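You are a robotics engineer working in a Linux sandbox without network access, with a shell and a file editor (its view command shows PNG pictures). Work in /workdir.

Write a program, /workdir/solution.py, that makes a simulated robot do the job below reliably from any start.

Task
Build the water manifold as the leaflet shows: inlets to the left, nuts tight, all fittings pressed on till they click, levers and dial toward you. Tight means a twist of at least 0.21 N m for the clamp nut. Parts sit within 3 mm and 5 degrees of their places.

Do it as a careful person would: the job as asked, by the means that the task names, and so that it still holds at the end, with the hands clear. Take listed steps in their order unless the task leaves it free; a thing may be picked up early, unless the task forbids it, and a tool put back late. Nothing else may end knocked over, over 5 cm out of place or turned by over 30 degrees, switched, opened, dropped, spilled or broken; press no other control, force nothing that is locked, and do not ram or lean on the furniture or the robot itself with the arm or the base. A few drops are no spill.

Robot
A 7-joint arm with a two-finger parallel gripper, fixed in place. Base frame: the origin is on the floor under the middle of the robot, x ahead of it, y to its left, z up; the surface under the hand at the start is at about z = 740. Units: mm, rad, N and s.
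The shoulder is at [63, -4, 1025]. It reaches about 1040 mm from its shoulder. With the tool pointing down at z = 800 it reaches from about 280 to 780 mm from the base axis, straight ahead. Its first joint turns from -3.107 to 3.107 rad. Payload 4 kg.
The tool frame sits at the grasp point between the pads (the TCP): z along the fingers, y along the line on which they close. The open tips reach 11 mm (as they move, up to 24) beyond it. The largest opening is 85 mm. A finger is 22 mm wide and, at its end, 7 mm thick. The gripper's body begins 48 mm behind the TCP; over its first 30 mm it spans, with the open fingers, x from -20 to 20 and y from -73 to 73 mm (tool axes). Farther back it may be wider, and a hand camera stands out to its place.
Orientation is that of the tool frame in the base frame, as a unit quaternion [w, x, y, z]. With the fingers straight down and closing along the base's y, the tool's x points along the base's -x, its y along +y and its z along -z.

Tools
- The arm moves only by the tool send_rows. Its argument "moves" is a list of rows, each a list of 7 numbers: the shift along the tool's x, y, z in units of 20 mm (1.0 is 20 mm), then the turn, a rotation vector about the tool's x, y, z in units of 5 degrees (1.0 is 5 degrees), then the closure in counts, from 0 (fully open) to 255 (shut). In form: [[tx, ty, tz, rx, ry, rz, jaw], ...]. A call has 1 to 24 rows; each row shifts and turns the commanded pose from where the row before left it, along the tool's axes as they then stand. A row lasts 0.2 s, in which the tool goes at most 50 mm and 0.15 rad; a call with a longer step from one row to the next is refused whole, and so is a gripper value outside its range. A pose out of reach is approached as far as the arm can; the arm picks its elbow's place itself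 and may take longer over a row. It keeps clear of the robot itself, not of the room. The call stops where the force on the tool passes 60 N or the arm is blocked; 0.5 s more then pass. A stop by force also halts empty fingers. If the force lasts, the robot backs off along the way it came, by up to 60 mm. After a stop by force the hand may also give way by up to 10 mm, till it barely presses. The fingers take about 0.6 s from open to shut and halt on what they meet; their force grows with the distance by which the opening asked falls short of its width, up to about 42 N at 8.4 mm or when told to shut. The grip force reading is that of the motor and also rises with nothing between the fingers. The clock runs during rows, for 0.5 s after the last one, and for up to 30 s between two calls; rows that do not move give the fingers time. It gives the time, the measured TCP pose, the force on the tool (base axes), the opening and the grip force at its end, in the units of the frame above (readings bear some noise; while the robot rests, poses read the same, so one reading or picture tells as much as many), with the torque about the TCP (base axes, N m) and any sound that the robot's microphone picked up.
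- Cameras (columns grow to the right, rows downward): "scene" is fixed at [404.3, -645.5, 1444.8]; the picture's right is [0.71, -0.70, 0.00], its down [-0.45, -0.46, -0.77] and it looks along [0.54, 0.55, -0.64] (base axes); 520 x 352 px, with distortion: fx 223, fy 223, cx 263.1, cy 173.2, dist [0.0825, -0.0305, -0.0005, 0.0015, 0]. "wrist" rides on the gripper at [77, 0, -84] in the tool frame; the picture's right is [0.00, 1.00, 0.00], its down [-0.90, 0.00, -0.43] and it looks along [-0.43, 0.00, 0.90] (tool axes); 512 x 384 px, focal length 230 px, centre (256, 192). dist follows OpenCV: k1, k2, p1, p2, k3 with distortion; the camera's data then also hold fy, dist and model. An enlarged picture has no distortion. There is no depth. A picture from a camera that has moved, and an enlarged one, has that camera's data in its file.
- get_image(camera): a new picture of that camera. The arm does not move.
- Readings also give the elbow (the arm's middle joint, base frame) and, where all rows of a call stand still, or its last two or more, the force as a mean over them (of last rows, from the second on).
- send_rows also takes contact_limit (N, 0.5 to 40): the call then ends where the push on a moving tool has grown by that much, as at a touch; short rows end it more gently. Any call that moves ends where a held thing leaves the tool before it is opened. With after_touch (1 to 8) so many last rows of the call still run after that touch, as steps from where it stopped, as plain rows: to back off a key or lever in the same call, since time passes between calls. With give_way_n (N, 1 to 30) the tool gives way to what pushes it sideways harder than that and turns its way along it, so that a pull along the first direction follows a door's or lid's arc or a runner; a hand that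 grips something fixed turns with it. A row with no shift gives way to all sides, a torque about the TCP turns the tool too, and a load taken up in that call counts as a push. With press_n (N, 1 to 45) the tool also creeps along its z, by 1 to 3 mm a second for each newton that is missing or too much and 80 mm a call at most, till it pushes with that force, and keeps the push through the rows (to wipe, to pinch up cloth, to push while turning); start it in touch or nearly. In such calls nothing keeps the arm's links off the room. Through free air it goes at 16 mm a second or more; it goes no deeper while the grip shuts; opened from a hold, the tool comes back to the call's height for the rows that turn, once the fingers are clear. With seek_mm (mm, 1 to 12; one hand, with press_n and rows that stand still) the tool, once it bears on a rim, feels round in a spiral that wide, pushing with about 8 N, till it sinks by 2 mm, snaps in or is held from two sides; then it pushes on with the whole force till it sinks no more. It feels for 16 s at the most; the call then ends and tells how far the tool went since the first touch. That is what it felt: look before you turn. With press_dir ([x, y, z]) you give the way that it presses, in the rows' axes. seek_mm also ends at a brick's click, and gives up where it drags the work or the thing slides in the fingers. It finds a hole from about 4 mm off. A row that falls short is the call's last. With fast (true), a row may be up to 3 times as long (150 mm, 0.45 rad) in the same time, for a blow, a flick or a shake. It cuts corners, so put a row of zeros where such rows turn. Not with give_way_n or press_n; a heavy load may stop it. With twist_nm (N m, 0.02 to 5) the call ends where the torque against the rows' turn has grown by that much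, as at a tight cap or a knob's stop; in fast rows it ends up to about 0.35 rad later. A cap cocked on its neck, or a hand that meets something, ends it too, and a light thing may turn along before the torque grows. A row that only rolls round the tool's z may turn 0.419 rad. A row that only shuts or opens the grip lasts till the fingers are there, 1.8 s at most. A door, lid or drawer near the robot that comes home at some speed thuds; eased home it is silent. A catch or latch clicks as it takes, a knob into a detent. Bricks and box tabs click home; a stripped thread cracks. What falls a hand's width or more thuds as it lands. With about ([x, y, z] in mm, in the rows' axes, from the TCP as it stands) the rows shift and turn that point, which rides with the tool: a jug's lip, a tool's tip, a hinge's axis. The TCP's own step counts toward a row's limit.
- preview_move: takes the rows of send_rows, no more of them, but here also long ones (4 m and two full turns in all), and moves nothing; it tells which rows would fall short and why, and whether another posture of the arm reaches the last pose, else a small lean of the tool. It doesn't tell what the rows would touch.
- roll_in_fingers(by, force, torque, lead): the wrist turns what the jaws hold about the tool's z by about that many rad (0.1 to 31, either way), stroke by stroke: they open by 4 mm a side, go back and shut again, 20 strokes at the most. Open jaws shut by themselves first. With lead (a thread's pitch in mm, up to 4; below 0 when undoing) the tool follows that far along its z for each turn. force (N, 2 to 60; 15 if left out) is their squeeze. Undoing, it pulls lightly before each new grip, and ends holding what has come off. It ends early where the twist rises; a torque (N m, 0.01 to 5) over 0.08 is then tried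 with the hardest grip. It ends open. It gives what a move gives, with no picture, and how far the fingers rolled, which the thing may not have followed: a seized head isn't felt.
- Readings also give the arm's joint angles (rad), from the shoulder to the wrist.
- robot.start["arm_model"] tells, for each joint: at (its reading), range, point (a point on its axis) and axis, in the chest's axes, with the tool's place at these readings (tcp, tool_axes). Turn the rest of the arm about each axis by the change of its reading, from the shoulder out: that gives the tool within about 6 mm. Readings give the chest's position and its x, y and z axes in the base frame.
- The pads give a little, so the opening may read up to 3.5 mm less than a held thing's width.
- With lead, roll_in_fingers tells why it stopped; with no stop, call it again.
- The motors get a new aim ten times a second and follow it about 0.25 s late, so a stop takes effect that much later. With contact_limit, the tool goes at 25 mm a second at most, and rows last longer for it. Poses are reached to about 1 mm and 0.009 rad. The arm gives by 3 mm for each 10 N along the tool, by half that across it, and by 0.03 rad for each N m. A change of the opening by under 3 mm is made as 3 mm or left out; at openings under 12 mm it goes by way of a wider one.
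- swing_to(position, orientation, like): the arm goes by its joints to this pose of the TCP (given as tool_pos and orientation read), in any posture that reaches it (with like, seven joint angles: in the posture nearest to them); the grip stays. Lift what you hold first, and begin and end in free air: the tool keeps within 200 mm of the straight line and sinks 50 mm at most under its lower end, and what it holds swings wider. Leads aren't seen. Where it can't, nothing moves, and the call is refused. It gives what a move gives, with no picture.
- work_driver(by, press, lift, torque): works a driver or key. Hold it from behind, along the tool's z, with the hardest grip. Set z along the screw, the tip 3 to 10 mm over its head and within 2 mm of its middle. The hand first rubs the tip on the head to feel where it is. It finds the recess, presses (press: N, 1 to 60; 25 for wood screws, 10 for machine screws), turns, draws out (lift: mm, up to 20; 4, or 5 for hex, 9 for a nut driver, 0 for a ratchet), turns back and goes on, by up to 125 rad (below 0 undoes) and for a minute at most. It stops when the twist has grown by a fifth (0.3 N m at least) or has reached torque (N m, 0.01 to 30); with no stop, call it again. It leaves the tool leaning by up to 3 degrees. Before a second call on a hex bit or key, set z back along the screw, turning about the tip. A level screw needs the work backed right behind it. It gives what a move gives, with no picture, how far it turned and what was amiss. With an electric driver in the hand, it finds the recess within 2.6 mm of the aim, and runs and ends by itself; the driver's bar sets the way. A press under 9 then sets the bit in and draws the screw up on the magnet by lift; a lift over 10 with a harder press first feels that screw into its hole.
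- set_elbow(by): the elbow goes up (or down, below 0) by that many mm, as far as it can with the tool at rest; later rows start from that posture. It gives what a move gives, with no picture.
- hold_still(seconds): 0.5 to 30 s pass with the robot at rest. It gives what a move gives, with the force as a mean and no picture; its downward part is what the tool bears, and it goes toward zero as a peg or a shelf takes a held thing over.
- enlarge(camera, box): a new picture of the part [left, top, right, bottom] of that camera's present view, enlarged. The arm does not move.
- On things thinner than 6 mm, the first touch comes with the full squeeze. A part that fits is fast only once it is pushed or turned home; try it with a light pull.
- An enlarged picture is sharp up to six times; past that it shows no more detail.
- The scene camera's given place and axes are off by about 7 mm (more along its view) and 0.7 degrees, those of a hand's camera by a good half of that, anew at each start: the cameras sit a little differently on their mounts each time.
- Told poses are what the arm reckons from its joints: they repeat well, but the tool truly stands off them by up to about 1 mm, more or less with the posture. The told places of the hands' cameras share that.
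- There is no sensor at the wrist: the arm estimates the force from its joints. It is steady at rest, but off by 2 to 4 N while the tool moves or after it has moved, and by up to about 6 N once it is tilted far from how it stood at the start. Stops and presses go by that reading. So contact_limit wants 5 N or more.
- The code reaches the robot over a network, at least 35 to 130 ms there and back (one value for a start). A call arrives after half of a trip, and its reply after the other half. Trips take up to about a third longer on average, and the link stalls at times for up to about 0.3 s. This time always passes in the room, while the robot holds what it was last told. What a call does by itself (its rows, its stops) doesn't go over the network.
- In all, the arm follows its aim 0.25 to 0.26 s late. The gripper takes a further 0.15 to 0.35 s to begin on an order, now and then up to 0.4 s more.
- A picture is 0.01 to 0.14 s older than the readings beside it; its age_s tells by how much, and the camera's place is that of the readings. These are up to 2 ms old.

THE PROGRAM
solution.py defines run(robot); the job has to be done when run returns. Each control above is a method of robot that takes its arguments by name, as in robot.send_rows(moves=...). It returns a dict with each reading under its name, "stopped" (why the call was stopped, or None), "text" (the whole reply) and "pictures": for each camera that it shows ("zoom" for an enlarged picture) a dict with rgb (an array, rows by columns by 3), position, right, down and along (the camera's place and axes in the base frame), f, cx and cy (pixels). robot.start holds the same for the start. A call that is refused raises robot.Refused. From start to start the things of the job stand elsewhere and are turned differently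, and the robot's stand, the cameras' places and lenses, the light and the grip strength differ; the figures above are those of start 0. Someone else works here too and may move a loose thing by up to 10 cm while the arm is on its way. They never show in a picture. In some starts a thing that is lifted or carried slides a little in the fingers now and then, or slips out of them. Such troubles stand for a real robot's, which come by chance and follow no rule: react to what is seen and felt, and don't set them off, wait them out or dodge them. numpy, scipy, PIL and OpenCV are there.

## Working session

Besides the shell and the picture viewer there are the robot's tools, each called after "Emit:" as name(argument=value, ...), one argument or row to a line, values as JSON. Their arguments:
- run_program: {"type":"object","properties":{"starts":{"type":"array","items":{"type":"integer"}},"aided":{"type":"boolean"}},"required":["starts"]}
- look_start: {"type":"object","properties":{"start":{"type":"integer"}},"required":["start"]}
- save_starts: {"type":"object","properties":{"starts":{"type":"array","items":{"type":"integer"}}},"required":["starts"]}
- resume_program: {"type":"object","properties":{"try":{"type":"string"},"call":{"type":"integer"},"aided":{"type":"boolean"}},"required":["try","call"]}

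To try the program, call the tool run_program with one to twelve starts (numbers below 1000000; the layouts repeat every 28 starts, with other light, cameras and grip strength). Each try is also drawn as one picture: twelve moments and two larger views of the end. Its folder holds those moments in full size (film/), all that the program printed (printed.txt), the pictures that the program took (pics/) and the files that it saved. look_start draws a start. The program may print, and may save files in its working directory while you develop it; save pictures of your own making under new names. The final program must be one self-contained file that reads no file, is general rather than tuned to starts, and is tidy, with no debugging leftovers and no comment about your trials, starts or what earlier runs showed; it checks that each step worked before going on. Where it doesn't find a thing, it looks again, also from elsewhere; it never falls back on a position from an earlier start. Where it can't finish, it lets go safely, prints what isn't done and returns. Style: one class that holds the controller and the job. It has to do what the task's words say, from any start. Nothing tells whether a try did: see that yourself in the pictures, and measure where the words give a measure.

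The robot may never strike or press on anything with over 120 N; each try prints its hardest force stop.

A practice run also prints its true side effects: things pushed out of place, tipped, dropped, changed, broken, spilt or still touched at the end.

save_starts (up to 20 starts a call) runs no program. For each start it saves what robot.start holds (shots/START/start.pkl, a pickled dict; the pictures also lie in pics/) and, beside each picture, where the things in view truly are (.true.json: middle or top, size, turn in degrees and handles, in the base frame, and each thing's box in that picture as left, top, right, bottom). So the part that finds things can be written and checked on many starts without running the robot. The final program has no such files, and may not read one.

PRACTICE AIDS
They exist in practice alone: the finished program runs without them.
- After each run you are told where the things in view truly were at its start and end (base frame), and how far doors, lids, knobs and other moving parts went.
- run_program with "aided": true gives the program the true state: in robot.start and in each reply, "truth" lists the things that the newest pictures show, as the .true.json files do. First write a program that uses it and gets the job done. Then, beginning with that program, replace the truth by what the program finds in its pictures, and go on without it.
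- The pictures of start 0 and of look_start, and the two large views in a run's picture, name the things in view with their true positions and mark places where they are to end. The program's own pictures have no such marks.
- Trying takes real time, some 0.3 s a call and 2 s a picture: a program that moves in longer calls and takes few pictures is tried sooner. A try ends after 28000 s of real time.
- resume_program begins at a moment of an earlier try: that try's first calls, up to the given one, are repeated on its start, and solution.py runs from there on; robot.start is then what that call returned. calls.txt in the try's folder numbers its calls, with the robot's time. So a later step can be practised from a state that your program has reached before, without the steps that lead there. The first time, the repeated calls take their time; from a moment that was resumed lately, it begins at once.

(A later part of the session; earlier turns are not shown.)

```bash
cd /workdir; cat dev/geo.py dev/arm.py dev/parts.py
```

```text
import heapq
from contextlib import suppress
from functools import lru_cache, partial
from itertools import islice, product
from types import SimpleNamespace as Record

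import cv2
import numpy as np
from numpy.lib.stride_tricks import sliding_window_view
from scipy import ndimage
from scipy.spatial import ConvexHull, cKDTree
from scipy.spatial.transform import Rotation

# ---------------------------------------------------------------- poses (4 x 4, mm and degrees)

X, Y, Z = np.eye(3)


def shift(x=0.0, y=0.0, z=0.0):
    pose = np.eye(4)
    pose[:3, 3] = x, y, z
    return pose


def turn(axis, degrees):
    pose = np.eye(4)
    pose[:3, :3] = cv2.Rodrigues(np.radians(degrees) * np.asarray(axis, float))[0]
    return pose


def twist(six):
    """A small pose from a shift and a rotation vector in degrees."""
    return shift(*six[:3]) @ turn(six[3:], 1.0)


def untwist(pose):
    return np.r_[pose[:3, 3], Rotation.from_matrix(pose[:3, :3]).as_rotvec(degrees=True)]


def inverse(pose):
    back = np.eye(4)
    back[:3, :3] = pose[:3, :3].T
    back[:3, 3] = -pose[:3, 3] @ pose[:3, :3]
    return back


def apply(pose, points):
    return np.asarray(points, float) @ pose[:3, :3].T + pose[:3, 3]


def unit(vectors):
    return vectors / np.maximum(np.linalg.norm(vectors, axis=-1, keepdims=True), 1e-9)


def between(first, last, spacing=25.0):
    """Poses on the straight way from one pose, which is left out, to another that is turned alike."""
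    offset = last[:3, 3] - first[:3, 3]
    return [shift(*(part * offset)) @ last for part in np.linspace(-1, 0, int(np.linalg.norm(offset) / spacing + 1.95))[1:]]


def heading(vector):
    return np.degrees(np.arctan2(vector[1], vector[0]))


def wrap(degrees, period=360.0):
    return (degrees + period / 2) % period - period / 2


# ---------------------------------------------------------------- shapes made of convex solids

# Paint: (log brightness, red-green, blue-yellow) against the table.
PAINTS = dict(none=(0, 0, 0), red=(-0.2, 0.5, -0.25), blue=(-0.2, -0.15, 0.4), brass=(-0.1, 0.13, -0.33),
              copper=(0, 0.3, -0.25), wood=(0.1, 0.07, -0.13), black=(-1.2, 0, 0), hole=(-1.2, 0, 0),
              white=(0.5, 0, 0), paper=(0.5, 0, 0), steel=(0, 0, 0))
PAINT = {name: index for index, name in enumerate(PAINTS)}
TONES = np.array(list(PAINTS.values()))


def prism(paint, section, low, high, taper=1.0, at=None):
    """A convex section drawn along z from low to high, its top scaled by taper."""
    section = np.asarray(section, float)
    ends = [np.c_[section * scale, np.full(len(section), z)] for scale, z in ((1.0, low), (taper, high))]
    corners = np.vstack(ends)
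    return PAINT[paint], corners if at is None else apply(at, corners)


def rod(paint, radius, low, high, taper=1.0, at=None, sides=24):
    angles = np.arange(sides) * 2 * np.pi / sides
    return prism(paint, radius * np.c_[np.cos(angles), np.sin(angles)], low, high, taper, at)


def block(paint, xs, ys, zs, at=None):
    (x0, x1), (y0, y1) = sorted(xs), sorted(ys)
    return prism(paint, [(x0, y0), (x1, y0), (x1, y1), (x0, y1)], *zs, at=at)


def shape(solids):
    """Collects the faces and edges of solids for drawing, ray casting and distances."""
    planes, first, ends, faces, owner = [], [], [], [], []
    for index, (_, corners) in enumerate(solids):
        n, base = len(corners) // 2, len(planes)
        low, high = corners[:n], corners[n:]
        up = np.cross(low[1] - low[0], low[2] - low[1])
        normals = unit(np.vstack([np.cross(np.roll(low, -1, 0) - low, high - low), up, up]))
        anchors = np.vstack([low, low[0], high[0]])
        normals *= np.sign(np.sum(normals * (anchors - corners.mean(0)), 1))[:, None]
        first.append(base)
        planes.extend(np.c_[normals, -np.sum(normals * anchors, 1)])
        for i in range(n):
            j = (i + 1) % n
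            ends += [(low[i], low[j]), (high[i], high[j]), (low[j], high[j])]
            faces += [(base + i, base + n), (base + i, base + n + 1), (base + i, base + j)]
            owner += [index] * 3
    planes, faces = np.array(planes), np.array(faces)
    sharp = np.sum(planes[faces[:, 0], :3] * planes[faces[:, 1], :3], 1) < 0.75
    corners = np.vstack([c for _, c in solids])
    middle = (corners.min(0) + corners.max(0)) / 2
    return Record(solids=solids, paints=np.array([p for p, _ in solids]), planes=planes, first=np.array(first),
                  ends=np.array(ends), faces=faces, owner=np.array(owner), sharp=sharp, corners=corners,
                  middle=middle, radius=np.linalg.norm(corners - middle, axis=1).max())


def cast(form, eye, rays):
    """The solid that each ray meets first (-1: none), and how many ray lengths away."""
    slope = rays @ form.planes[:, :3].T
    slope[np.abs(slope) < 1e-9] = 1e-9
    cross = -(form.planes[:, :3] @ eye + form.planes[:, 3]) / slope
    enter = np.maximum.reduceat(np.where(slope < 0, cross, -np.inf), form.first, axis=1)
    leave = np.minimum.reduceat(np.where(slope > 0, cross, np.inf), form.first, axis=1)
    enter[(enter > leave) | (enter < 0)] = np.inf
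    depth = enter.min(1)
    return np.where(np.isfinite(depth), enter.argmin(1), -1), depth


def distance(form, points):
    """A lower bound of each point's distance from a shape, below 0 inside it."""
    heights = points @ form.planes[:, :3].T + form.planes[:, 3]
    return np.maximum.reduceat(heights, form.first, axis=1).min(1)


# ---------------------------------------------------------------- pictures

def project(view, points):
    """Pixels of points that are given in the camera's frame."""
    return view.f * points[..., :2] / np.maximum(points[..., 2:], 1.0) + view.centre


def rays_of(view, pixels):
    return np.concatenate([(pixels - view.centre) / view.f, np.ones(pixels.shape[:-1] + (1,))], -1)


def sample(image, pixels):
    pixels = pixels.astype(np.float32)
    return cv2.remap(image, pixels[..., 0], pixels[..., 1], cv2.INTER_LINEAR, borderMode=cv2.BORDER_REPLICATE)


def shown(view, points):
    """Which points of the camera's frame lie in the picture and beside the fingers."""
    pixels = np.clip(project(view, points), 0, view.size - 1).astype(int)
    return (points[..., 2] > 20) & (view.clear[pixels[..., 1], pixels[..., 0]] > 0)


def tones_of(rgb, grey):
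    """Brightness and two colour differences, with the table's grey as zero."""
    r, g, b = np.moveaxis(cv2.GaussianBlur(rgb.astype(np.float32), (0, 0), 0.7) / grey.astype(np.float32), -1, 0)
    total = r + g + b + 0.3
    return np.dstack([np.log(total / 3.3), (r - g) / total, (b - (r + g) / 2) / total])


def outline(form, seen_at, view, hiders=(), most=450):
    """Points on a shape's visible edges, with their normals in the picture and the paints on both sides."""
    back = inverse(seen_at)
    eye = back[:3, 3]
    facing = (form.planes[:, :3] @ eye + form.planes[:, 3] > 0)[form.faces]
    edges = np.flatnonzero((facing[:, 0] != facing[:, 1]) | (facing.all(1) & form.sharp))
    ends = project(view, apply(seen_at, form.ends[edges]))
    lengths = np.minimum(np.linalg.norm(ends[:, 1] - ends[:, 0], axis=1), 2000.0) + 1e-6
    marks = np.arange(0.5, lengths.sum(), max(2.0, lengths.sum() / (4 * most)))
    which = np.searchsorted(np.cumsum(lengths), marks)
    share = 1 - (np.cumsum(lengths)[which] - marks) / lengths[which]
    edge = edges[which]
    points = form.ends[edge, 0] + share[:, None] * (form.ends[edge, 1] - form.ends[edge, 0])
    local = apply(seen_at, points)
    pixels = project(view, local)
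    normals = unit(ends[which, 1] - ends[which, 0])[:, ::-1] * (1, -1)
    keep = np.flatnonzero(shown(view, local))
    keep = keep[::len(keep) // (2 * most) + 1]
    for other, other_at in ((form, seen_at), *hiders):
        other_back = inverse(other_at)
        slack = 1 - 0.7 / local[keep, 2] if other is form else 1 - 3.0 / local[keep, 2]
        keep = keep[cast(other, other_back[:3, 3], local[keep] @ other_back[:3, :3].T)[1] > slack]
    sides = [cast(form, eye, rays_of(view, pixels[keep] + s * normals[keep]) @ back[:3, :3].T)[0] for s in (-1.2, 1.2)]
    paints = np.where(np.array(sides) < 0, PAINT["none"], form.paints[np.array(sides)]).T
    crease = facing[edge[keep]].all(1) & (sides[0] == sides[1]) & (sides[0] == form.owner[edge[keep]])
    useful = (paints[:, 0] != paints[:, 1]) | (crease & ~TONES[paints[:, 0], 1:].any(1))
    keep = keep[useful]
    return Record(points=points[keep], pixels=pixels[keep], normals=normals[keep], paints=paints[useful],
                  scale=view.f / local[keep, 2], crease=crease[useful])


def find_edges(line, view, reach):
    """Looks across each outline point, up to reach mm, for the step that its two paints should make."""
    span = np.maximum(reach * line.scale, 2.5)
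    steps = np.arange(-np.ceil(span.max()) - 2, np.ceil(span.max()) + 2.1, 0.5)
    across = line.pixels[:, None] + steps[:, None] * line.normals[:, None]
    along = line.normals[:, None, ::-1] * (1, -1)
    profile = sum(sample(view.tones, across + k * along) for k in (-1.2, 0, 1.2)) / 3
    slope, steps = profile[:, 4:] - profile[:, :-4], steps[2:-2]
    step = TONES[line.paints[:, 1]] - TONES[line.paints[:, 0]]
    coloured = np.linalg.norm(step[:, 1:], axis=1) > 0.1
    dark = (TONES[line.paints, 0] < -1).sum(1) == 1
    step[:, 0] *= np.where(coloured & ~dark, 0.0, 0.3)
    strength = np.einsum("nsc,nc->ns", slope * (0.3, 1, 1), unit(step))
    plain = ~coloured & ~dark
    strength[plain] = np.linalg.norm(slope[plain] * (0.4, 1, 1), axis=2)
    rated = np.sqrt(np.maximum(strength, 0)) * np.exp(-0.35 * (steps / span[:, None]) ** 2)
    peak = (strength[:, 1:-1] >= strength[:, :-2]) & (strength[:, 1:-1] >= strength[:, 2:])
    rated = np.where(peak & (np.abs(steps[1:-1]) <= span[:, None]), rated[:, 1:-1], 0)
    rows, best = np.arange(len(rated)), rated.argmax(1) + 1
    before, top, after = (strength[rows, best + k] for k in (-1, 0, 1))
    offset = steps[best] + 0.25 * np.clip((after - before) / np.maximum(2 * top - before - after, 1e-6), -1, 1)
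    weight = np.clip((top - 0.012) / 0.04, 0, 1) * (rated.max(1) > 0) * np.where(line.crease, 0.5, 1)
    return offset, weight


def align(sights, values, spread, reaches=(5, 3, 1.5, 1)):
    """Adjusts values till shapes' edges lie on the pictures' edges.

    Each sight is (shape, view, function from the values to the shape's pose in the camera, hiders).
    Gives the values and the share of the outline that was found.
    """
    values, prior, found = np.array(values, float), np.array(values, float), 0.0
    stiffness = np.diag(1.0 / np.asarray(spread, float) ** 2)
    for reach in reaches:
        slopes, misses, weights, scales, worth = [], [], [], [], []
        for form, view, placed, hiders in sights:
            line = outline(form, placed(values), view, hiders)
            if len(line.points) < 5:
                continue
            offset, weight = find_edges(line, view, reach)
            moved = [project(view, apply(placed(values + 0.01 * d), line.points)) for d in np.eye(len(values))]
            slopes.append(np.sum((np.array(moved) - line.pixels) * line.normals, 2).T / 0.01)
            misses.append(offset)
            weights.append(weight)
            scales.append(line.scale)
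            worth.append(np.where(line.crease, 0.3, 1))
        if not slopes:
            return values, 0.0
        slope, miss, weight, scale, worth = map(np.concatenate, (slopes, misses, weights, scales, worth))
        change = np.zeros(len(values))
        for width in np.geomspace(reach, 0.3 * reach, 6):
            trust = 0.1 * weight / (1 + ((miss - slope @ change) / np.maximum(width * scale, 0.7)) ** 2) ** 2
            change = np.linalg.solve(slope.T * trust @ slope + stiffness,
                                     slope.T @ (trust * miss) + stiffness @ (prior - values))
        values = values + change
        near = np.abs(miss - slope @ change) < np.maximum(0.7 * scale, 1.0)
        found = float(np.average(near & (weight > 0.1), weights=worth))
    return values, found


# ---------------------------------------------------------------- the arm

def pose_of(position, orientation):
    pose = shift(*position)
    pose[:3, :3] = Rotation.from_quat(np.roll(orientation, -1)).as_matrix()
    return pose


def hand_at(point, yaw, lean=0.0):
    """The tool pointing down, camera toward yaw, its fingers leaning toward the camera's side."""
    return shift(*point) @ turn(Z, yaw) @ turn(X, 180) @ turn(Y, lean)


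def fingertip(opening):
    """How far the fingertips stand beyond the TCP."""
    return np.sqrt(57.5 ** 2 - (opening / 2 - 5.5) ** 2) - 33


def arm_of(start):
    model = start["arm_model"]
    chest = shift(*start["chest position"])
    chest[:3, :3] = np.array(start["chest axes"]).T
    arm = Record(at=np.array(model["at"]), points=apply(chest, model["point"]),
                 axes=unit(np.array(model["axis"]) @ chest[:3, :3].T),
                 tool=pose_of(start["tool_pos"], start["orientation"]))
    arm.upper, arm.fore = (np.linalg.norm(arm.points[i + 2] - arm.points[i]) for i in (1, 3))
    arm.wrist = apply(inverse(arm.tool), arm.points[5])
    return arm


def forward(arm, joints):
    """The tool's pose, and a point and the axis of each joint."""
    moved, points, axes = np.eye(4), [], []
    for point, axis, angle in zip(arm.points, arm.axes, np.degrees(joints - arm.at)):
        points.append(apply(moved, point))
        axes.append(moved[:3, :3] @ axis)
        moved = moved @ turn(axis, angle)
        moved[:3, 3] = points[-1] - moved[:3, :3] @ point
    return moved @ arm.tool, np.array(points), np.array(axes)


def joints_for(arm, pose):
    """The elbow-up posture for a pose of the tool, or None where it is out of comfortable reach."""
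    wrist = apply(pose, arm.wrist)
    aim = wrist - (*arm.points[0, :2], arm.points[1, 2])
    if np.linalg.norm(aim) > arm.upper + arm.fore - 5:
        return None
    for _ in range(3):
        bend = np.arccos(np.clip((aim @ aim - arm.upper ** 2 - arm.fore ** 2) / (2 * arm.upper * arm.fore), -1, 1))
        pitch = np.arctan2(np.hypot(*aim[:2]), aim[2]) - np.arctan2(arm.fore * np.sin(bend),
                                                                   arm.upper + arm.fore * np.cos(bend))
        joints = np.array([np.arctan2(aim[1], aim[0]), pitch, 0, bend, 0, 0, 0])
        straight, points, axes = forward(arm, joints)
        aim = aim + wrist - points[5]
    basis = np.array([np.cross(axes[5], axes[4]), axes[5], axes[4]])
    m = basis @ pose[:3, :3] @ straight[:3, :3].T @ basis.T
    joints[4:] = (np.arctan2(m[1, 2], m[0, 2]), np.arccos(np.clip(m[2, 2], -1, 1)),
                  np.arctan2(m[2, 1], -m[2, 0]) * np.sign(axes[4] @ axes[6]))
    inside = np.all(joints > (-2.8, -2.0, -1, 0.2, -2.0, 0.1, -2.8)) and np.all(joints < (2.8, 2.0, 1, 2.49, 2.0, 1.95, 2.8))
    return joints if inside else None


# ---------------------------------------------------------------- the things of the job

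PITCH = 44.0            # between the spigots of a bar
SPIGOT_TOP = 45.0       # over the underside of a bar
SOCKET_DEPTH = 16.0     # of a fitting that has clicked home
BOARD_TOP = 10.0        # this and the next four: over the table
SADDLE_FLOOR = 23.8
POST_TOP = 45.5
STRAP_SEAT = 49.8
STUD_TOP = 75.0


def board_solids():
    solids = [block("wood", (-75, 75), (-180, 180), (0, BOARD_TOP))]
    for side in (1, -1):
        at, wide = shift(0, 150 * side), (-10, 10)
        upright = at @ turn(X, 90)
        middle = [(-26, 23.3), (26, 23.3), (26, 42), (24, POST_TOP), (-24, POST_TOP), (-26, 42)]
        solids += [block("black", (-70, 70), wide, (BOARD_TOP, 23.3), at), prism("black", middle, *wide, at=upright),
                   rod("steel", 4, POST_TOP, STUD_TOP, at=at)]
        for end in (1, -1):
            post = np.array([(54, 23.3), (70, 23.3), (70, POST_TOP), (56, POST_TOP), (54, 42)]) * (end, 1)
            solids += [prism("black", post, *wide, at=upright),
                       rod("steel", 2.8, POST_TOP, 58.5, at=at @ shift(62 * end), sides=16),
                       rod("steel", 3.6, BOARD_TOP, 10.8, at=shift(66 * end, 171 * side), sides=16)]
    return solids


def spigot_at(index):
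    """The top of a bar's spigot, counted from the inlet."""
    return shift(0, (2.5 - index) * PITCH, SPIGOT_TOP)


def bar_solids(colour):
    inlet = shift(0, 0, 13) @ turn(X, -90)
    solids = [block(colour, (-12.5, 12.5), (-168, 168), (0, 25.6)), rod("brass", 11.4, 168, 176, at=inlet, sides=6),
              rod("brass", 8.7, 176, 194, at=inlet)]
    solids += [block(colour, (-16, 16), (133.3 * end, 138.5 * end), (0.5, 25.5)) for end in (1, -1)]
    for at in map(spigot_at, range(6)):
        solids += [rod("copper", 7.3, -19.4, -1, at=at), rod("copper", 7.3, -1, 0, 0.87, at),
                   rod("black", 5.5, 0, 0.1, at=at)]
    return solids


def valve_solids(colour):
    return [rod(colour, 12.5, 0, 15.8), rod("brass", 12.5, 15.8, 18.8), rod(colour, 12.5, 18.8, 35.7),
            rod(colour, 12.5, 35.7, 38, 0.83), rod("brass", 6.4, 38, 53), rod("brass", 6.4, 53, 58, 0.85),
            rod("brass", 4.2, 11, 18.4, at=shift(0, 0, 29) @ turn(Y, -90)),
            block(colour, (-25, -18.4), (-4.3, 4.3), (17.3, 40.5))]


def gauge_solids():
    dial = shift(0, 0, 47) @ turn(Y, -90)
    return [rod("black", 12.4, 0, 21), rod("brass", 6, 21, 28, sides=6), rod("black", 20, -8.7, 8.7, at=dial)]


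def strap_solids():
    holes = [rod("hole", radius, 10, 10.05, at=shift(x)) for x, radius in ((0, 4.7), (62, 3.6), (-62, 3.6))]
    return [block("steel", (-72, 72), (-11, 11), (0, 10))] + holes


def nut_solids():
    section = [turn(Z, 60 * k)[:2, :2] @ (14.3, side) for k in range(6) for side in (-6, 6)]
    return [prism("black", section, 0, 18)]


def cap_solids():
    return [rod("white", 12.5, 0, 23.7), rod("white", 12.5, 23.7, 26, 0.84)]


def leaflet_solids():
    return [block("paper", (0, 3), (-210, 210), (0, 297), at=turn(Y, 24))]


def cloud_of(form, spacing):
    """Points that cover a shape: its edges, and its faces as seen from the six sides."""
    lengths = np.linalg.norm(form.ends[:, 1] - form.ends[:, 0], axis=1)
    points = [np.linspace(*ends, int(length / spacing) + 2) for ends, length in zip(form.ends, lengths)]
    low, high = form.corners.min(0), form.corners.max(0)
    for axis in range(3):
        lines = [np.arange(low[k], high[k], spacing) if k != axis else [form.middle[k]] for k in range(3)]
        sheet = np.stack(np.meshgrid(*lines), -1).reshape(-1, 3)
        for eye in form.middle + 1e4 * np.outer((1, -1), np.eye(3)[axis]):
            hit, depth = cast(form, eye, sheet - eye)
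            points.append(eye + (sheet - eye)[hit >= 0] * depth[hit >= 0, None])
    points = np.vstack(points)
    return points[np.unique(np.round(points / (0.7 * spacing)), axis=0, return_index=True)[1]]


def pinch(centre, axis, width, depths, around=False, final=False, cost=0.0):
    """A place for the pads. They close along the axis, or anywhere around it. depths: how far the tips go past the
    centre, at least and at most. A final pinch is one by which the thing can be put in."""
    return Record(centre=centre, axis=axis, width=width, depths=depths, around=around, final=final, cost=cost)


def lying(height, middle, pitch, roll):
    """A fitting on its side, its top toward x."""
    return shift(0, 0, height) @ turn(Y, pitch) @ turn(Z, roll) @ shift(0, 0, -middle)


def kind_of(name, solids, keys, pinches=(), rests=(), period=360, count=1, spacing=3.0, berth=0.0):
    """keys weigh the paints that give a thing away; rests are the ways it can lie besides upright; berth is the
    extra room that the hand leaves it."""
    form = shape(solids)
    return Record(name=name, form=form, keys=keys, pinches=pinches, rests=[np.eye(4), *rests], period=period,
                  count=count, cloud=cloud_of(form, spacing), berth=berth)


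def bar_kind(colour):
    pinches = [pinch((0, y, 13), X, 25.5, (-3, depth), final=True, cost=abs(y) / 8 + (4 - depth) / 6)
               for y in (0, 25, -25) for depth in (4, -1)]
    return kind_of(f"{colour} bar", bar_solids(colour), {colour: 0.55, "brass": 0.15}, pinches)


def valve_kind(colour, count):
    pinches = [pinch((0, 0, 50), Z, 13, (10.5, 10.5), around=True, final=True),
               pinch((0, 0, 50), Z, 13, (2, 3), around=True, cost=0.5),
               pinch((0, 0, 4), Z, 25, (2, 5), around=True, cost=0.5), pinch((0, 0, 29), Z, 58, (2, 9), cost=1.5)]
    rests = [lying(12.5, 29, 90, roll) for roll in (108.5, -108.5)]
    return kind_of(f"{colour} valve", valve_solids(colour), {colour: 0.5, "brass": 0.2}, pinches, rests, count=count)


KINDS = {kind.name: kind for kind in (
    kind_of("board", board_solids(), dict(wood=0.55, black=0.2), period=180, spacing=4.0),
    bar_kind("red"),
    bar_kind("blue"),
    kind_of("leaflet", leaflet_solids(), {}, spacing=12.0, berth=12.0),
    valve_kind("red", 4),
    valve_kind("blue", 5),
    kind_of("gauge", gauge_solids(), dict(black=0.55, brass=0.1), rests=[lying(11.3, 33.5, 94.4, 180)], pinches=[
        pinch((0, 0, 40), X, 17.4, (17.5, 17.5), final=True), pinch((0, 0, 47), X, 40, (-2, 6), around=True),
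        pinch((0, 0, 10), Z, 24.8, (2, 5), around=True, cost=2), pinch((0, 0, 33.5), Z, 67, (-2, 8), cost=2)]),
    kind_of("nut", nut_solids(), dict(black=0.55), period=60, count=2, pinches=[
        pinch((0, 0, 9), turn(Z, yaw)[:3, 0], 28.8, (-3, 3), final=True) for yaw in (0, 60, 120)]),
    kind_of("cap", cap_solids(), dict(white=0.4), period=10, count=2, pinches=[
        pinch((0, 0, 13), Z, 25, (1, 5), around=True, final=True)]),
    kind_of("strap", strap_solids(), dict(hole=0.35), period=180, count=2, pinches=[
        pinch((x, 0, 5), Y, 22, (-7, 3.5), final=True, cost=abs(x) / 10) for x in (0, 20, -20)]),
)}


def step_of(name, base, seat, entry):
    """One part of the build: its seat on the thing that takes it, and how far above the seat the two first meet."""
    return Record(kind=KINDS[name], base=base, seat=seat, entry=entry)


def fittings(name, bar, spigots):
    return [step_of(name, bar, spigot_at(index) @ shift(0, 0, -SOCKET_DEPTH), SOCKET_DEPTH) for index in spigots]


# The leaflet's steps. On the board x points away from the robot and y to its left.
STEPS = [step_of("red bar", "board", shift(40, 0, SADDLE_FLOOR), POST_TOP - SADDLE_FLOOR),
         step_of("blue bar", "board", shift(-40, 0, SADDLE_FLOOR), POST_TOP - SADDLE_FLOOR),
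         *(step_of("strap", "board", shift(0, y, STRAP_SEAT), STUD_TOP - STRAP_SEAT) for y in (150, -150)),
         *(step_of("nut", "board", shift(0, y, STRAP_SEAT + 10), STUD_TOP - STRAP_SEAT - 10) for y in (150, -150)),
         *fittings("red valve", "red bar", (0, 1, 3, 4)),
         *fittings("cap", "red bar", (2, 5)),
         *fittings("blue valve", "blue bar", (0, 1, 2, 4, 5)),
         *fittings("gauge", "blue bar", (3,))]


@lru_cache(maxsize=None)
def hand_form(inner, opening):
    """The hand in the tool frame, its pads filling what they sweep from the opening down to inner."""
    tip, half = fingertip(inner), opening / 2
    solids = [rod("black", 47, -330, -92, sides=8), block("black", (-62, -20), (-21, 21), (-128, -85)),
              block("black", (20, 104), (-16, 16), (-125, -77)), block("black", (40, 80), (-46, 46), (-165, -138)),
              block("black", (-20, 20), (-half - 32, half + 32), (-92, -48))]
    for side in (1, -1):
        back = np.array([(half + 6, tip - 6), (half + 27, tip - 48), (half + 27, -48), (half + 2, -48),
                         (half + 2, tip - 6)]) * (side, 1)
        solids += [block("black", (-11, 11), (side * inner / 2, side * (half + 7.3)), (fingertip(opening) - 38, tip)),
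                   prism("black", back, -11, 11, at=turn(Z, 90) @ turn(X, 90)),
                   block("black", (-19, 19), (side * (half + 2), side * (half + 30)), (-48, tip - 40))]
    return shape(solids)


def upright(pose):
    return pose[2, 2] > 0.95


def holds_of(kind, pose, lowest, final):
    """The ways in which the hand could take a thing from above, with the fingertips no lower than a height."""
    for grip in kind.pinches:
        if final and not (grip.final and upright(pose)):
            continue
        centre, axis = apply(pose, grip.centre), pose[:3, :3] @ grip.axis
        if grip.around and abs(axis[2]) > 0.9:
            yaws = [(heading(pose[:3, 1]) + 90 + a, 0.5 * abs(np.sin(np.radians(a)))) for a in range(0, 360, 15)]
        elif grip.around or abs(axis[2]) < 0.2:
            yaws = [(heading(axis) + a + (0 if grip.around else 90), 0.0) for a in (0, 180)]
        else:
            continue
        for lean in (0,) if final else (0, 15, -15, 25, -25, 35, -35, 45, 55):
            room = (centre[2] - lowest - 11 * abs(np.sin(np.radians(lean)))) / np.cos(np.radians(lean))
            if room >= grip.depths[0]:
                onward = shift(0, 0, min(room, grip.depths[1]) - fingertip(grip.width))
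                for yaw, askew in yaws:
                    hand = hand_at(centre, yaw, lean) @ onward
                    for spare, cost in ((15, 0.0), (7, 1.0)):
                        yield Record(hand=hand, width=grip.width, opening=min(round(grip.width + spare), 85),
                                     centre=grip.centre, cost=grip.cost + askew + cost)
```

```bash
cd /workdir; sed -n 1,440p dev/main.py
```

```text
# ---------------------------------------------------------------- the controller and the job

HOVER = 100.0           # how far back along its fingers the hand stands to look at a thing
NUT_TORQUE = 0.35       # N m
THREAD_LEAD = 1.25
SURVEYS = (dict(azimuths=(15, -15, -45, 45, 75), radius=570), dict(azimuths=(90, 60, 30, 0, -30, -60), radius=500))
SURVEY_HEIGHT = 1110.0

# How far a fit may change a pose: shift, turn, and roll about the thing's own axis.
RESTING = (5, 5, 0.01, 0.01, 0.01, 10, 0.01)
LYING = (5, 5, 0.3, 1, 1, 10, 10)
LEANING = (20, 20, 0.01, 0.01, 4, 6, 0.01)
SEATED = (2, 2, 0.01, 0.01, 0.01, 0.5, 0.01)
IN_HAND = (0.6, 0.3, 3, 0.7, 5, 0.7, 0.01)
ON_SPIGOT = (0.3, 0.3, 4, 0.3, 0.3, 10, 0.01)


class ManifoldBuilder:
    """Finds the parts with the wrist camera and builds the manifold step by step.

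    InterruptedError means that a move or a check went wrong and the step is to be tried again;
    RuntimeError means that the job cannot go on.
    """

    def __init__(self, robot):
        self.robot = robot
        self.arm = arm_of(robot.start)
        self.axis = self.arm.points[0, :2]
        self.mount = np.eye(4)          # the camera's true pose in its told pose
        self.tints, self.plain = [], None
        self.table = 740.0
        self.things = []
        self.top = self.room = None     # the sides of the known table top and of the room known to be free
        self.lost = []
        self.held = self.hold = self.grasp = None
        self.jaw = 0.0
        self.clicked = False
        self.read(robot.start)

    # ------------------------------------------------------------ moving

    def read(self, reply):
        self.pose = pose_of(reply["tool_pos"], reply["orientation"])
        self.force, self.joints = np.array(reply["force"]), np.array(reply["joint angles"])
        self.opening = reply["opening"]
        self.clicked |= any(line.startswith("heard") and ("snap" in line or "click" in line)
                            for line in reply["text"].splitlines())

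    def call(self, control, **arguments):
        reply = getattr(self.robot, control)(**arguments)
        self.read(reply)
        DEV.call(self, control, arguments, reply)  #D
        if self.held is not None and self.opening < self.hold.width - 5:
            dropped, self.held = self.held, None
            LOG("DROP", dropped.kind.name, self.pose[:3, 3])  #D
            self.lose(dropped, self.pose[:3, 3])
            raise InterruptedError
        return reply

    def rows_to(self, poses, stride):
        rows, last = [], self.pose
        for pose in poses:
            offset, rotation, axes = pose[:3, 3] - last[:3, 3], untwist(inverse(last) @ pose)[3:], last[:3, :3]
            count = int(max(np.linalg.norm(offset) / stride, np.linalg.norm(rotation) / 8)) + 1
            for _ in range(count):
                rows.append([*(offset @ axes / count / 20), *(rotation / count / 5), self.jaw])
                axes = axes @ turn(rotation, 1 / count)[:3, :3]
            last = pose
        return rows + [[0] * 6 + [self.jaw]]

    def send(self, rows, **options):
        """Tells whether all rows ran."""
        rows = np.array(rows, float).tolist()
        return all(self.call("send_rows", moves=rows[first:first + 24], **options)["stopped"] is None
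                   for first in range(0, len(rows), 24))

    def off(self, pose):
        """How far the hand is from a pose, a degree counting as a millimetre."""
        return np.linalg.norm(untwist(inverse(self.pose) @ pose))

    def move(self, *poses, stride=35, within=np.inf):
        """Goes straight through the poses, and corrects till it is near enough to the last."""
        for attempt in range(4):
            if not self.send(self.rows_to(poses[-1:] if attempt else poses, stride)):
                raise InterruptedError
            if self.off(poses[-1]) < within:
                break

    def touch(self, pose, limit=7, stride=3):
        """Creeps to a pose, or till it meets something."""
        self.send(self.rows_to([pose], stride), contact_limit=limit)

    def nudge(self, offset):
        self.send(self.rows_to([shift(*offset) @ self.pose], 40))

    def relax(self, rest, keep=0.0):
        """Rises till the hand hardly presses."""
        for _ in range(4):
            excess = self.force[2] - rest[2] - keep
            if excess < 3:
                break
            self.nudge((0, 0, excess / 3))

    def set_jaw(self, opening):
        jaw = float(np.clip(3 * (85 - opening), 0, 255))
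        if jaw != self.jaw:
            self.jaw = jaw
            self.send([[0] * 6 + [jaw]])

    def raised(self, pose, height, radius=np.inf):
        """A reachable pose at least so high over the table and at most so far out."""
        out = np.r_[pose[:2, 3] - self.axis, 0]
        lifted = shift(0, 0, max(0, self.table + height - pose[2, 3])) @ pose
        inward = max(0, np.linalg.norm(out) - radius)
        for extra in sorted(range(-160, 300, 20), key=abs):
            moved = shift(*(-(inward + extra) * unit(out))) @ lifted
            if joints_for(self.arm, moved) is not None:
                return moved
        return None

    def path(self, goal, height, radius):
        first, last = self.raised(self.pose, height, radius), self.raised(goal, height, radius)
        if first is None or last is None:
            return None
        begin, end = joints_for(self.arm, first), joints_for(self.arm, last)
        count = int(max(np.abs(end - begin).max() / 0.1, np.linalg.norm(last[:3, 3] - first[:3, 3]) / 30)) + 1
        swing = [forward(self.arm, joints)[0] for joints in np.linspace(begin, end, count + 1)[1:-1]]
        return between(self.pose, first) + swing + [last] + between(last, goal)

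    def travel(self, goal):
        """Goes to a pose by the lowest way that keeps clear of everything."""
        width = int(self.opening) + 1
        form = hand_form(width, width)

        def room(pose):
            bodies = [(form, pose)] + ([(self.held.kind.form, pose @ self.grasp)] if self.held else [])
            lowest = min(apply(at, body.corners)[:, 2].min() for body, at in bodies)
            return min((lowest - self.table) / 3, *(self.gap(body, at, [self.held]) for body, at in bodies))

        wanted = min(20, room(self.pose) - 2, room(goal) - 2)
        for radius, height in product((np.inf, 480), (0, 130, 190, 260, 370)):
            path = self.path(goal, height, radius)
            if path is not None and all(room(pose) >= wanted for pose in path):
                self.move(*path, stride=48)
                if self.off(goal) > 6:
                    LOG("SHORT", self.off(goal), self.joints)  #D
                    self.move(goal)
                if self.off(goal) > 6:
                    break
                return
        LOG("NOPATH", wanted, goal[:3, 3])  #D
        raise InterruptedError

    def rise(self, azimuth):
        """Goes up to the height of the survey and takes on the posture that the plans count on."""
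        goal = turn(Z, azimuth) @ hand_at((SURVEYS[0]["radius"], 0, SURVEY_HEIGHT + 10), 0, 25)
        self.move(shift(0, 0, SURVEY_HEIGHT + 10 - self.pose[2, 3]) @ self.pose)
        orientation = np.roll(Rotation.from_matrix(goal[:3, :3]).as_quat(), 1)
        self.call("swing_to", position=goal[:3, 3].tolist(), orientation=orientation.tolist(),
                  like=joints_for(self.arm, goal).tolist())

    # ------------------------------------------------------------ looking

    def photograph(self, box=None):
        """A picture from the wrist, or an enlarged part of the last one, with the fingers masked off."""
        if box is None:
            picture = self.call("get_image", camera="wrist")["pictures"]["wrist"]
            pixels = picture["rgb"][::4, ::4].reshape(-1, 3).astype(float)
            light = pixels.mean(1)
            lit = light > 0.45 * np.percentile(light, 80)
            if self.pose[2, 3] > SURVEY_HEIGHT - 20:
                self.tints.append(np.median(pixels[lit] / light[lit, None], 0))
            grey = np.median(self.tints, 0) * np.median(light[lit])
        else:
            left, top, right, bottom = box = [int(side) for side in box]
            picture = self.call("enlarge", camera="wrist", box=box)["pictures"]["zoom"]
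            grey = self.plain.grey * picture["rgb"].mean() / self.plain.rgb[top:bottom, left:right].mean()
        rgb, told = picture["rgb"], shift(*picture["position"])
        told[:3, :3] = Rotation.from_matrix(np.array([picture["right"], picture["down"], picture["along"]]).T).as_matrix()
        view = Record(rgb=rgb, grey=grey, tones=tones_of(rgb, grey), f=picture["f"], size=np.array(rgb.shape[1::-1]),
                      centre=np.array([picture["cx"], picture["cy"]]) - 0.5, told=told, pose=told @ self.mount)
        clear, width = np.ones(rgb.shape[:2], np.uint8), int(self.opening)
        for _, corners in hand_form(width, width).solids[4:]:
            marks = project(view, apply(inverse(view.pose) @ self.pose, corners))
            cv2.fillConvexPoly(clear, cv2.convexHull(np.clip(marks, -3e3, 3e3).astype(np.int32)), 0)
        border = 5 if self.held else int(view.f / 25) | 1
        view.clear = cv2.erode(clear, np.ones((border, border)), borderValue=0)
        if box is None:
            self.plain = view
        return view

    def look_at(self, kind, *poses):
        """A picture and, of a small thing, an enlarged one that shows it at the given poses."""
        plain = self.photograph()
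        if kind.form.radius > 150:
            return [plain]
        marks = np.vstack([project(plain, apply(inverse(plain.pose) @ pose, kind.form.corners)) for pose in poses])
        scale = np.clip(np.max((np.ptp(marks, axis=0) + 36) / plain.size), 0.25, 0.9)
        size = np.round(scale * plain.size / (4, 3)).min() * np.array((4, 3))
        corner = np.clip(np.round((marks.min(0) + marks.max(0) - size) / 2), 0, plain.size - size)
        return [plain, self.photograph([*corner, *(corner + size)])]

    def overview(self):
        plain = self.photograph()
        width, height = plain.size
        return [plain] + [self.photograph((width / 4, top, 3 * width / 4, top + height / 2)) for top in (0, 0.44 * height)]

    def survey(self, azimuths, radius):
        self.set_jaw(85)
        views = []
        for azimuth in azimuths:
            self.travel(turn(Z, azimuth) @ hand_at((radius, 0, SURVEY_HEIGHT), 0, 25))
            views += self.overview()
        return views

    def hiders(self, view, form, pose, skip):
        """The things that may stand between a camera and a shape, with their poses in the camera."""
        eye, middle, found = view.pose[:3, 3], apply(pose, form.middle), []
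        lowest = apply(pose, form.corners)[:, 2].min()
        for other in self.things:
            at = self.pose @ self.grasp if other is self.held else other.pose
            corners = apply(at, other.kind.form.corners)
            aside = np.linalg.norm(np.cross(apply(at, other.kind.form.middle) - eye, unit(middle - eye)))
            if other is not skip and aside < form.radius + other.kind.form.radius and corners[:, 2].max() > lowest:
                found.append((other.kind.form, inverse(view.pose) @ at))
        return found

    def fit(self, kind, pose, views, spread=None, reaches=(5, 3, 1.5, 1), skip=None, frame=None):
        """Moves a pose, along the axes of a frame, till the shape lies on the pictures. Also gives how well it does."""
        spread = spread or (RESTING if upright(pose) else LYING)
        frame = shift(*apply(pose, kind.form.middle * Z)) if frame is None else frame
        inner = inverse(frame) @ pose

        def moved(values):
            return frame @ twist(values[:6]) @ inner @ turn(Z, values[6])

        sights = [(kind.form, view, lambda values, back=inverse(view.pose): back @ moved(values),
                   self.hiders(view, kind.form, pose, skip)) for view in views]
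        values, found = align(sights, np.zeros(7), spread, reaches)
        DEV.fit(self, kind, moved(values), views, values, found)  #D
        return moved(values), found

    @staticmethod
    def share_shown(view, kind, pose):
        return shown(view, apply(inverse(view.pose) @ pose, kind.cloud[::5])).mean()

    def locate(self, kind, pose, views, skip=None):
        """Fits a thing, from a rough pose, in those pictures of a survey that show it best."""
        def worth(view):
            return self.share_shown(view, kind, pose) ** 4 * view.f / np.linalg.norm(view.pose[:3, 3] - pose[:3, 3])

        views = sorted(views, key=worth, reverse=True)
        if kind.name == "leaflet":
            return self.fit(kind, pose, views[:4], LEANING, (14, 10, 6, 3, 2), skip, pose)
        return self.fit(kind, pose, views[:1], None, (12, 8, 5, 3, 1.5) if kind.form.radius > 150 else (5, 3, 1.5, 1), skip)

    def place(self, thing, pose):
        thing.pose, thing.cloud = pose, apply(pose, thing.kind.cloud)
        thing.low, thing.high = thing.cloud.min(0), thing.cloud.max(0)
        thing.middle = apply(pose, thing.kind.form.middle)

    def lose(self, thing, where):
        self.things = [other for other in self.things if other is not thing]
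        self.lost.append(np.array(where))

    def named(self, name):
        return [thing for thing in self.things if thing.kind.name == name]

    def missing(self):
        return [kind for kind in KINDS.values() if len(self.named(kind.name)) < kind.count]

    def find(self, views, kinds, middle=(420, 0), half=(580, 900)):
        """Looks for missing things of some kinds in pictures of the table."""
        chart = chart_of(views, (*middle[:2], self.table + 10), half)
        for thing in self.things:
            cover(chart, thing.kind.form.solids, thing.pose)
        out = np.linalg.norm(chart.points[..., :2] - self.axis, axis=2)
        allowed = (out > 200) & (out < 980)
        for kind in kinds:
            wanted, rated = kind.count - len(self.named(kind.name)), []
            guesses = search(chart, kind, self.table, allowed, wanted + 5) if kind.keys else search_leaflet(chart, self.table, allowed)
            for score, pose in guesses:
                pose, found = self.locate(kind, pose, views)
                rated.append((score + found, pose, score))
            LOG("find", kind.name, [(r[2], r[0] - r[2]) for r in sorted(rated, key=lambda item: -item[0])])  #D
            for rating, pose, _ in sorted(rated, key=lambda item: -item[0]):
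                thing = Record(kind=kind, loose=bool(kind.pinches))
                self.place(thing, pose)
                taken = any(distance(other.kind.form, apply(inverse(other.pose), [thing.middle]))[0] < 4
                            for other in self.things)
                if wanted and rating > (0.9 if kind.name == "board" else 1.05) and not taken:
                    wanted -= 1
                    self.things.append(thing)
                    cover(chart, kind.form.solids, pose)
        DEV.chart(self, chart)  #D

    def calibrate(self, views):
        """Learns how the camera sits on the hand from the board, seen from several sides, and feels the board's height."""
        board = self.named("board")[0]
        if board.pose[:2, 0] @ (board.pose[:2, 3] - self.axis) < 0:
            self.place(board, board.pose @ turn(Z, 180))
        centre, ahead = board.pose[:3, 3], heading(board.pose[:2, 3] - self.axis)
        views = [view for view in views if self.share_shown(view, board.kind, board.pose) > 0.6]
        for yaw, height in ((90, 200), (90, 95), (0, 130), (-90, 200), (-90, 95)):
            self.travel(hand_at(centre + height * Z, ahead + yaw))
            views.append(self.photograph())
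        self.set_jaw(0)
        low = hand_at(centre + (BOARD_TOP + fingertip(0)) * Z, ahead - 90)
        self.move(shift(0, 0, 25) @ low)
        self.touch(shift(0, 0, -25) @ low, limit=6, stride=2)
        felt = self.pose[2, 3] - low[2, 3]
        self.move(shift(0, 0, HOVER) @ low)
        self.table += felt
        for thing in self.things:
            self.place(thing, shift(0, 0, felt) @ thing.pose)

        def board_at(values):
            return board.pose @ twist([values[6], values[7], 0, 0, 0, values[8]])

        sights = [(board.kind.form, view, lambda values, told=view.told: inverse(told @ twist(values[:6])) @ board_at(values),
                   self.hiders(view, board.kind.form, board.pose, board)) for view in views]
        values, found = align(sights, np.zeros(9), (5, 5, 5, 0.6, 0.6, 0.6, 10, 10, 2), (10, 7, 4, 2.5, 1.5, 1))
        LOG("calibrate", felt, values, found, len(views))  #D
        if found < 0.4:
            raise RuntimeError("the board does not look as it should")
        self.mount = twist(values[:6])
        self.place(board, board_at(values))

    def take_stock(self):
        """Surveys the table and finds the board, the leaflet and all parts."""
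        self.rise(SURVEYS[0]["azimuths"][0])
        large = [KINDS[name] for name in ("board", "red bar", "blue bar", "leaflet")]
        for plan in SURVEYS:
            views = self.survey(**plan)
            self.find(views, [kind for kind in large if not self.named(kind.name)])
            if self.named("board") and self.named("leaflet"):
                break
        else:
            raise RuntimeError("the board or the leaflet is not to be seen")
        self.calibrate(views)
        for view in views:
            view.pose = view.told @ self.mount
        for thing in self.things[1:]:
            self.place(thing, self.locate(thing.kind, thing.pose, views, thing)[0])
        self.find(views, self.missing())
        if self.missing():
            self.find(self.survey(**SURVEYS[1]), self.missing())
        self.bound()

    def bound(self):
        """The table reaches at least as far as the things on it, and no wall stands between them and the robot."""
        corners = np.vstack([apply(thing.pose, thing.kind.form.corners) for thing in self.things])
        self.top = ConvexHull(corners[corners[:, 2] < self.table + 30, :2]).equations
        self.room = ConvexHull(np.vstack([corners[:, :2], self.axis + (0, 150), self.axis - (0, 150)])).equations

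    def seek(self, kind):
        """Looks again for what has gone astray: where it was last, then all over the table."""
        while self.lost and self.missing():
            where = self.lost.pop()
            self.set_jaw(85)
            out = np.clip(np.linalg.norm(where[:2]) - 20, 420, 640)
            self.travel(turn(Z, np.clip(heading(where), -60, 95)) @ hand_at((out, 0, SURVEY_HEIGHT), 0, 25))
            self.find(self.overview(), self.missing(), where, (320, 320))
        self.lost = []
        for plan in SURVEYS:
            if not any(thing.loose for thing in self.named(kind.name)):
                self.find(self.survey(**plan), self.missing())
        if not any(thing.loose for thing in self.named(kind.name)):
            raise RuntimeError(f"no {kind.name} is to be found")

    def watch(self, target):
        """Checks on a thing and its neighbours before the hand goes down to it."""
        views, where = self.look_at(target.kind, target.pose), target.middle
        plain = views[0]
        for thing in [thing for thing in self.things if thing.loose]:
            if thing is target:
                pose, found = self.fit(thing.kind, thing.pose, views[-1:], skip=thing)
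            elif np.linalg.norm(thing.middle - where) < 200 and self.share_shown(plain, thing.kind, thing.pose) > 0.9:
                pose, found = thing.pose, self.fit(thing.kind, thing.pose, [plain], reaches=(4, 2), skip=thing)[1] + 0.2
            else:
                continue
            if found > 0.55:
                self.place(thing, pose)
            else:
                LOG("LOST", thing.kind.name, thing.middle, found, thing is target)  #D
                self.lose(thing, thing.middle)
        if self.lost:
            self.find([plain], self.missing(), where, (220, 220))
            raise InterruptedError

    def measure_grasp(self, views):
        """Finds how the thing sits between the fingers, also where it has slid."""
        kind, pose = self.held.kind, self.pose @ self.grasp
        frame = shift(*(apply(pose, self.hold.centre) - self.pose[:3, 3])) @ self.pose
        spread = (*IN_HAND[:6], 5) if "valve" in kind.name else IN_HAND
        best, found = self.fit(kind, pose, views, spread, (3, 1.5, 1), self.held, frame)
        slid = (3, 0.5, 4, 1, 8, 1, spread[6])
        for drop, tilt in product((0, 5, 10), (0, 12, -12)):
            if found > 0.7:
                break
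            start = shift(0, 0, -drop) @ frame @ turn(Y, tilt) @ inverse(frame) @ pose
            other, share = self.fit(kind, start, views, slid, (6, 4, 2, 1), self.held, frame)
            if share > found + 0.08:
                best, found = other, share
        LOG("grasp", kind.name, untwist(inverse(frame) @ best @ inverse(pose) @ frame), found)  #D
        self.grasp = inverse(self.pose) @ best
        return found

    # ------------------------------------------------------------ planning

    def gap(self, form, pose, skip=(), most=22.0):
        """The distance from a shape to the nearest thing."""
        corners, back = apply(pose, form.corners), inverse(pose)
        low, high, least = corners.min(0) - 2 * most, corners.max(0) + 2 * most, most
        for thing in self.things:
            if any(thing is other for other in skip) or np.any(thing.low > high) or np.any(thing.high < low):
                continue
            points = apply(back, thing.cloud)
            beyond = np.maximum(form.corners.min(0) - points, points - form.corners.max(0)).max(1)
            points = points[beyond < least + thing.kind.berth]
            if len(points):
                least = min(least, distance(form, points).min() - thing.kind.berth)
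        return least

    def burden(self, hand, width, opening, thing):
        """What speaks against having the hand at a pose round a thing: infinite where it cannot be there."""
        joints, hover = joints_for(self.arm, hand), hand @ shift(0, 0, -HOVER)
        if joints is None or joints_for(self.arm, hover) is None or joints_for(self.arm, shift(0, 0, 25) @ hand) is None:
            return np.inf
        form = hand_form(width, opening)
        corners = apply(hand, form.corners)
        body = corners[form.corners[:, 2] < -40, 2].min() - self.table
        outside = np.max(corners[:, :2] @ self.room[:, :2].T + self.room[:, 2])
        if body < 12 or outside > 115:
            return np.inf
        gap = self.gap(form, hand, [thing], 15)
        if gap < 2 or self.gap(form, hover, [thing], 15) < 12:
            return np.inf
```

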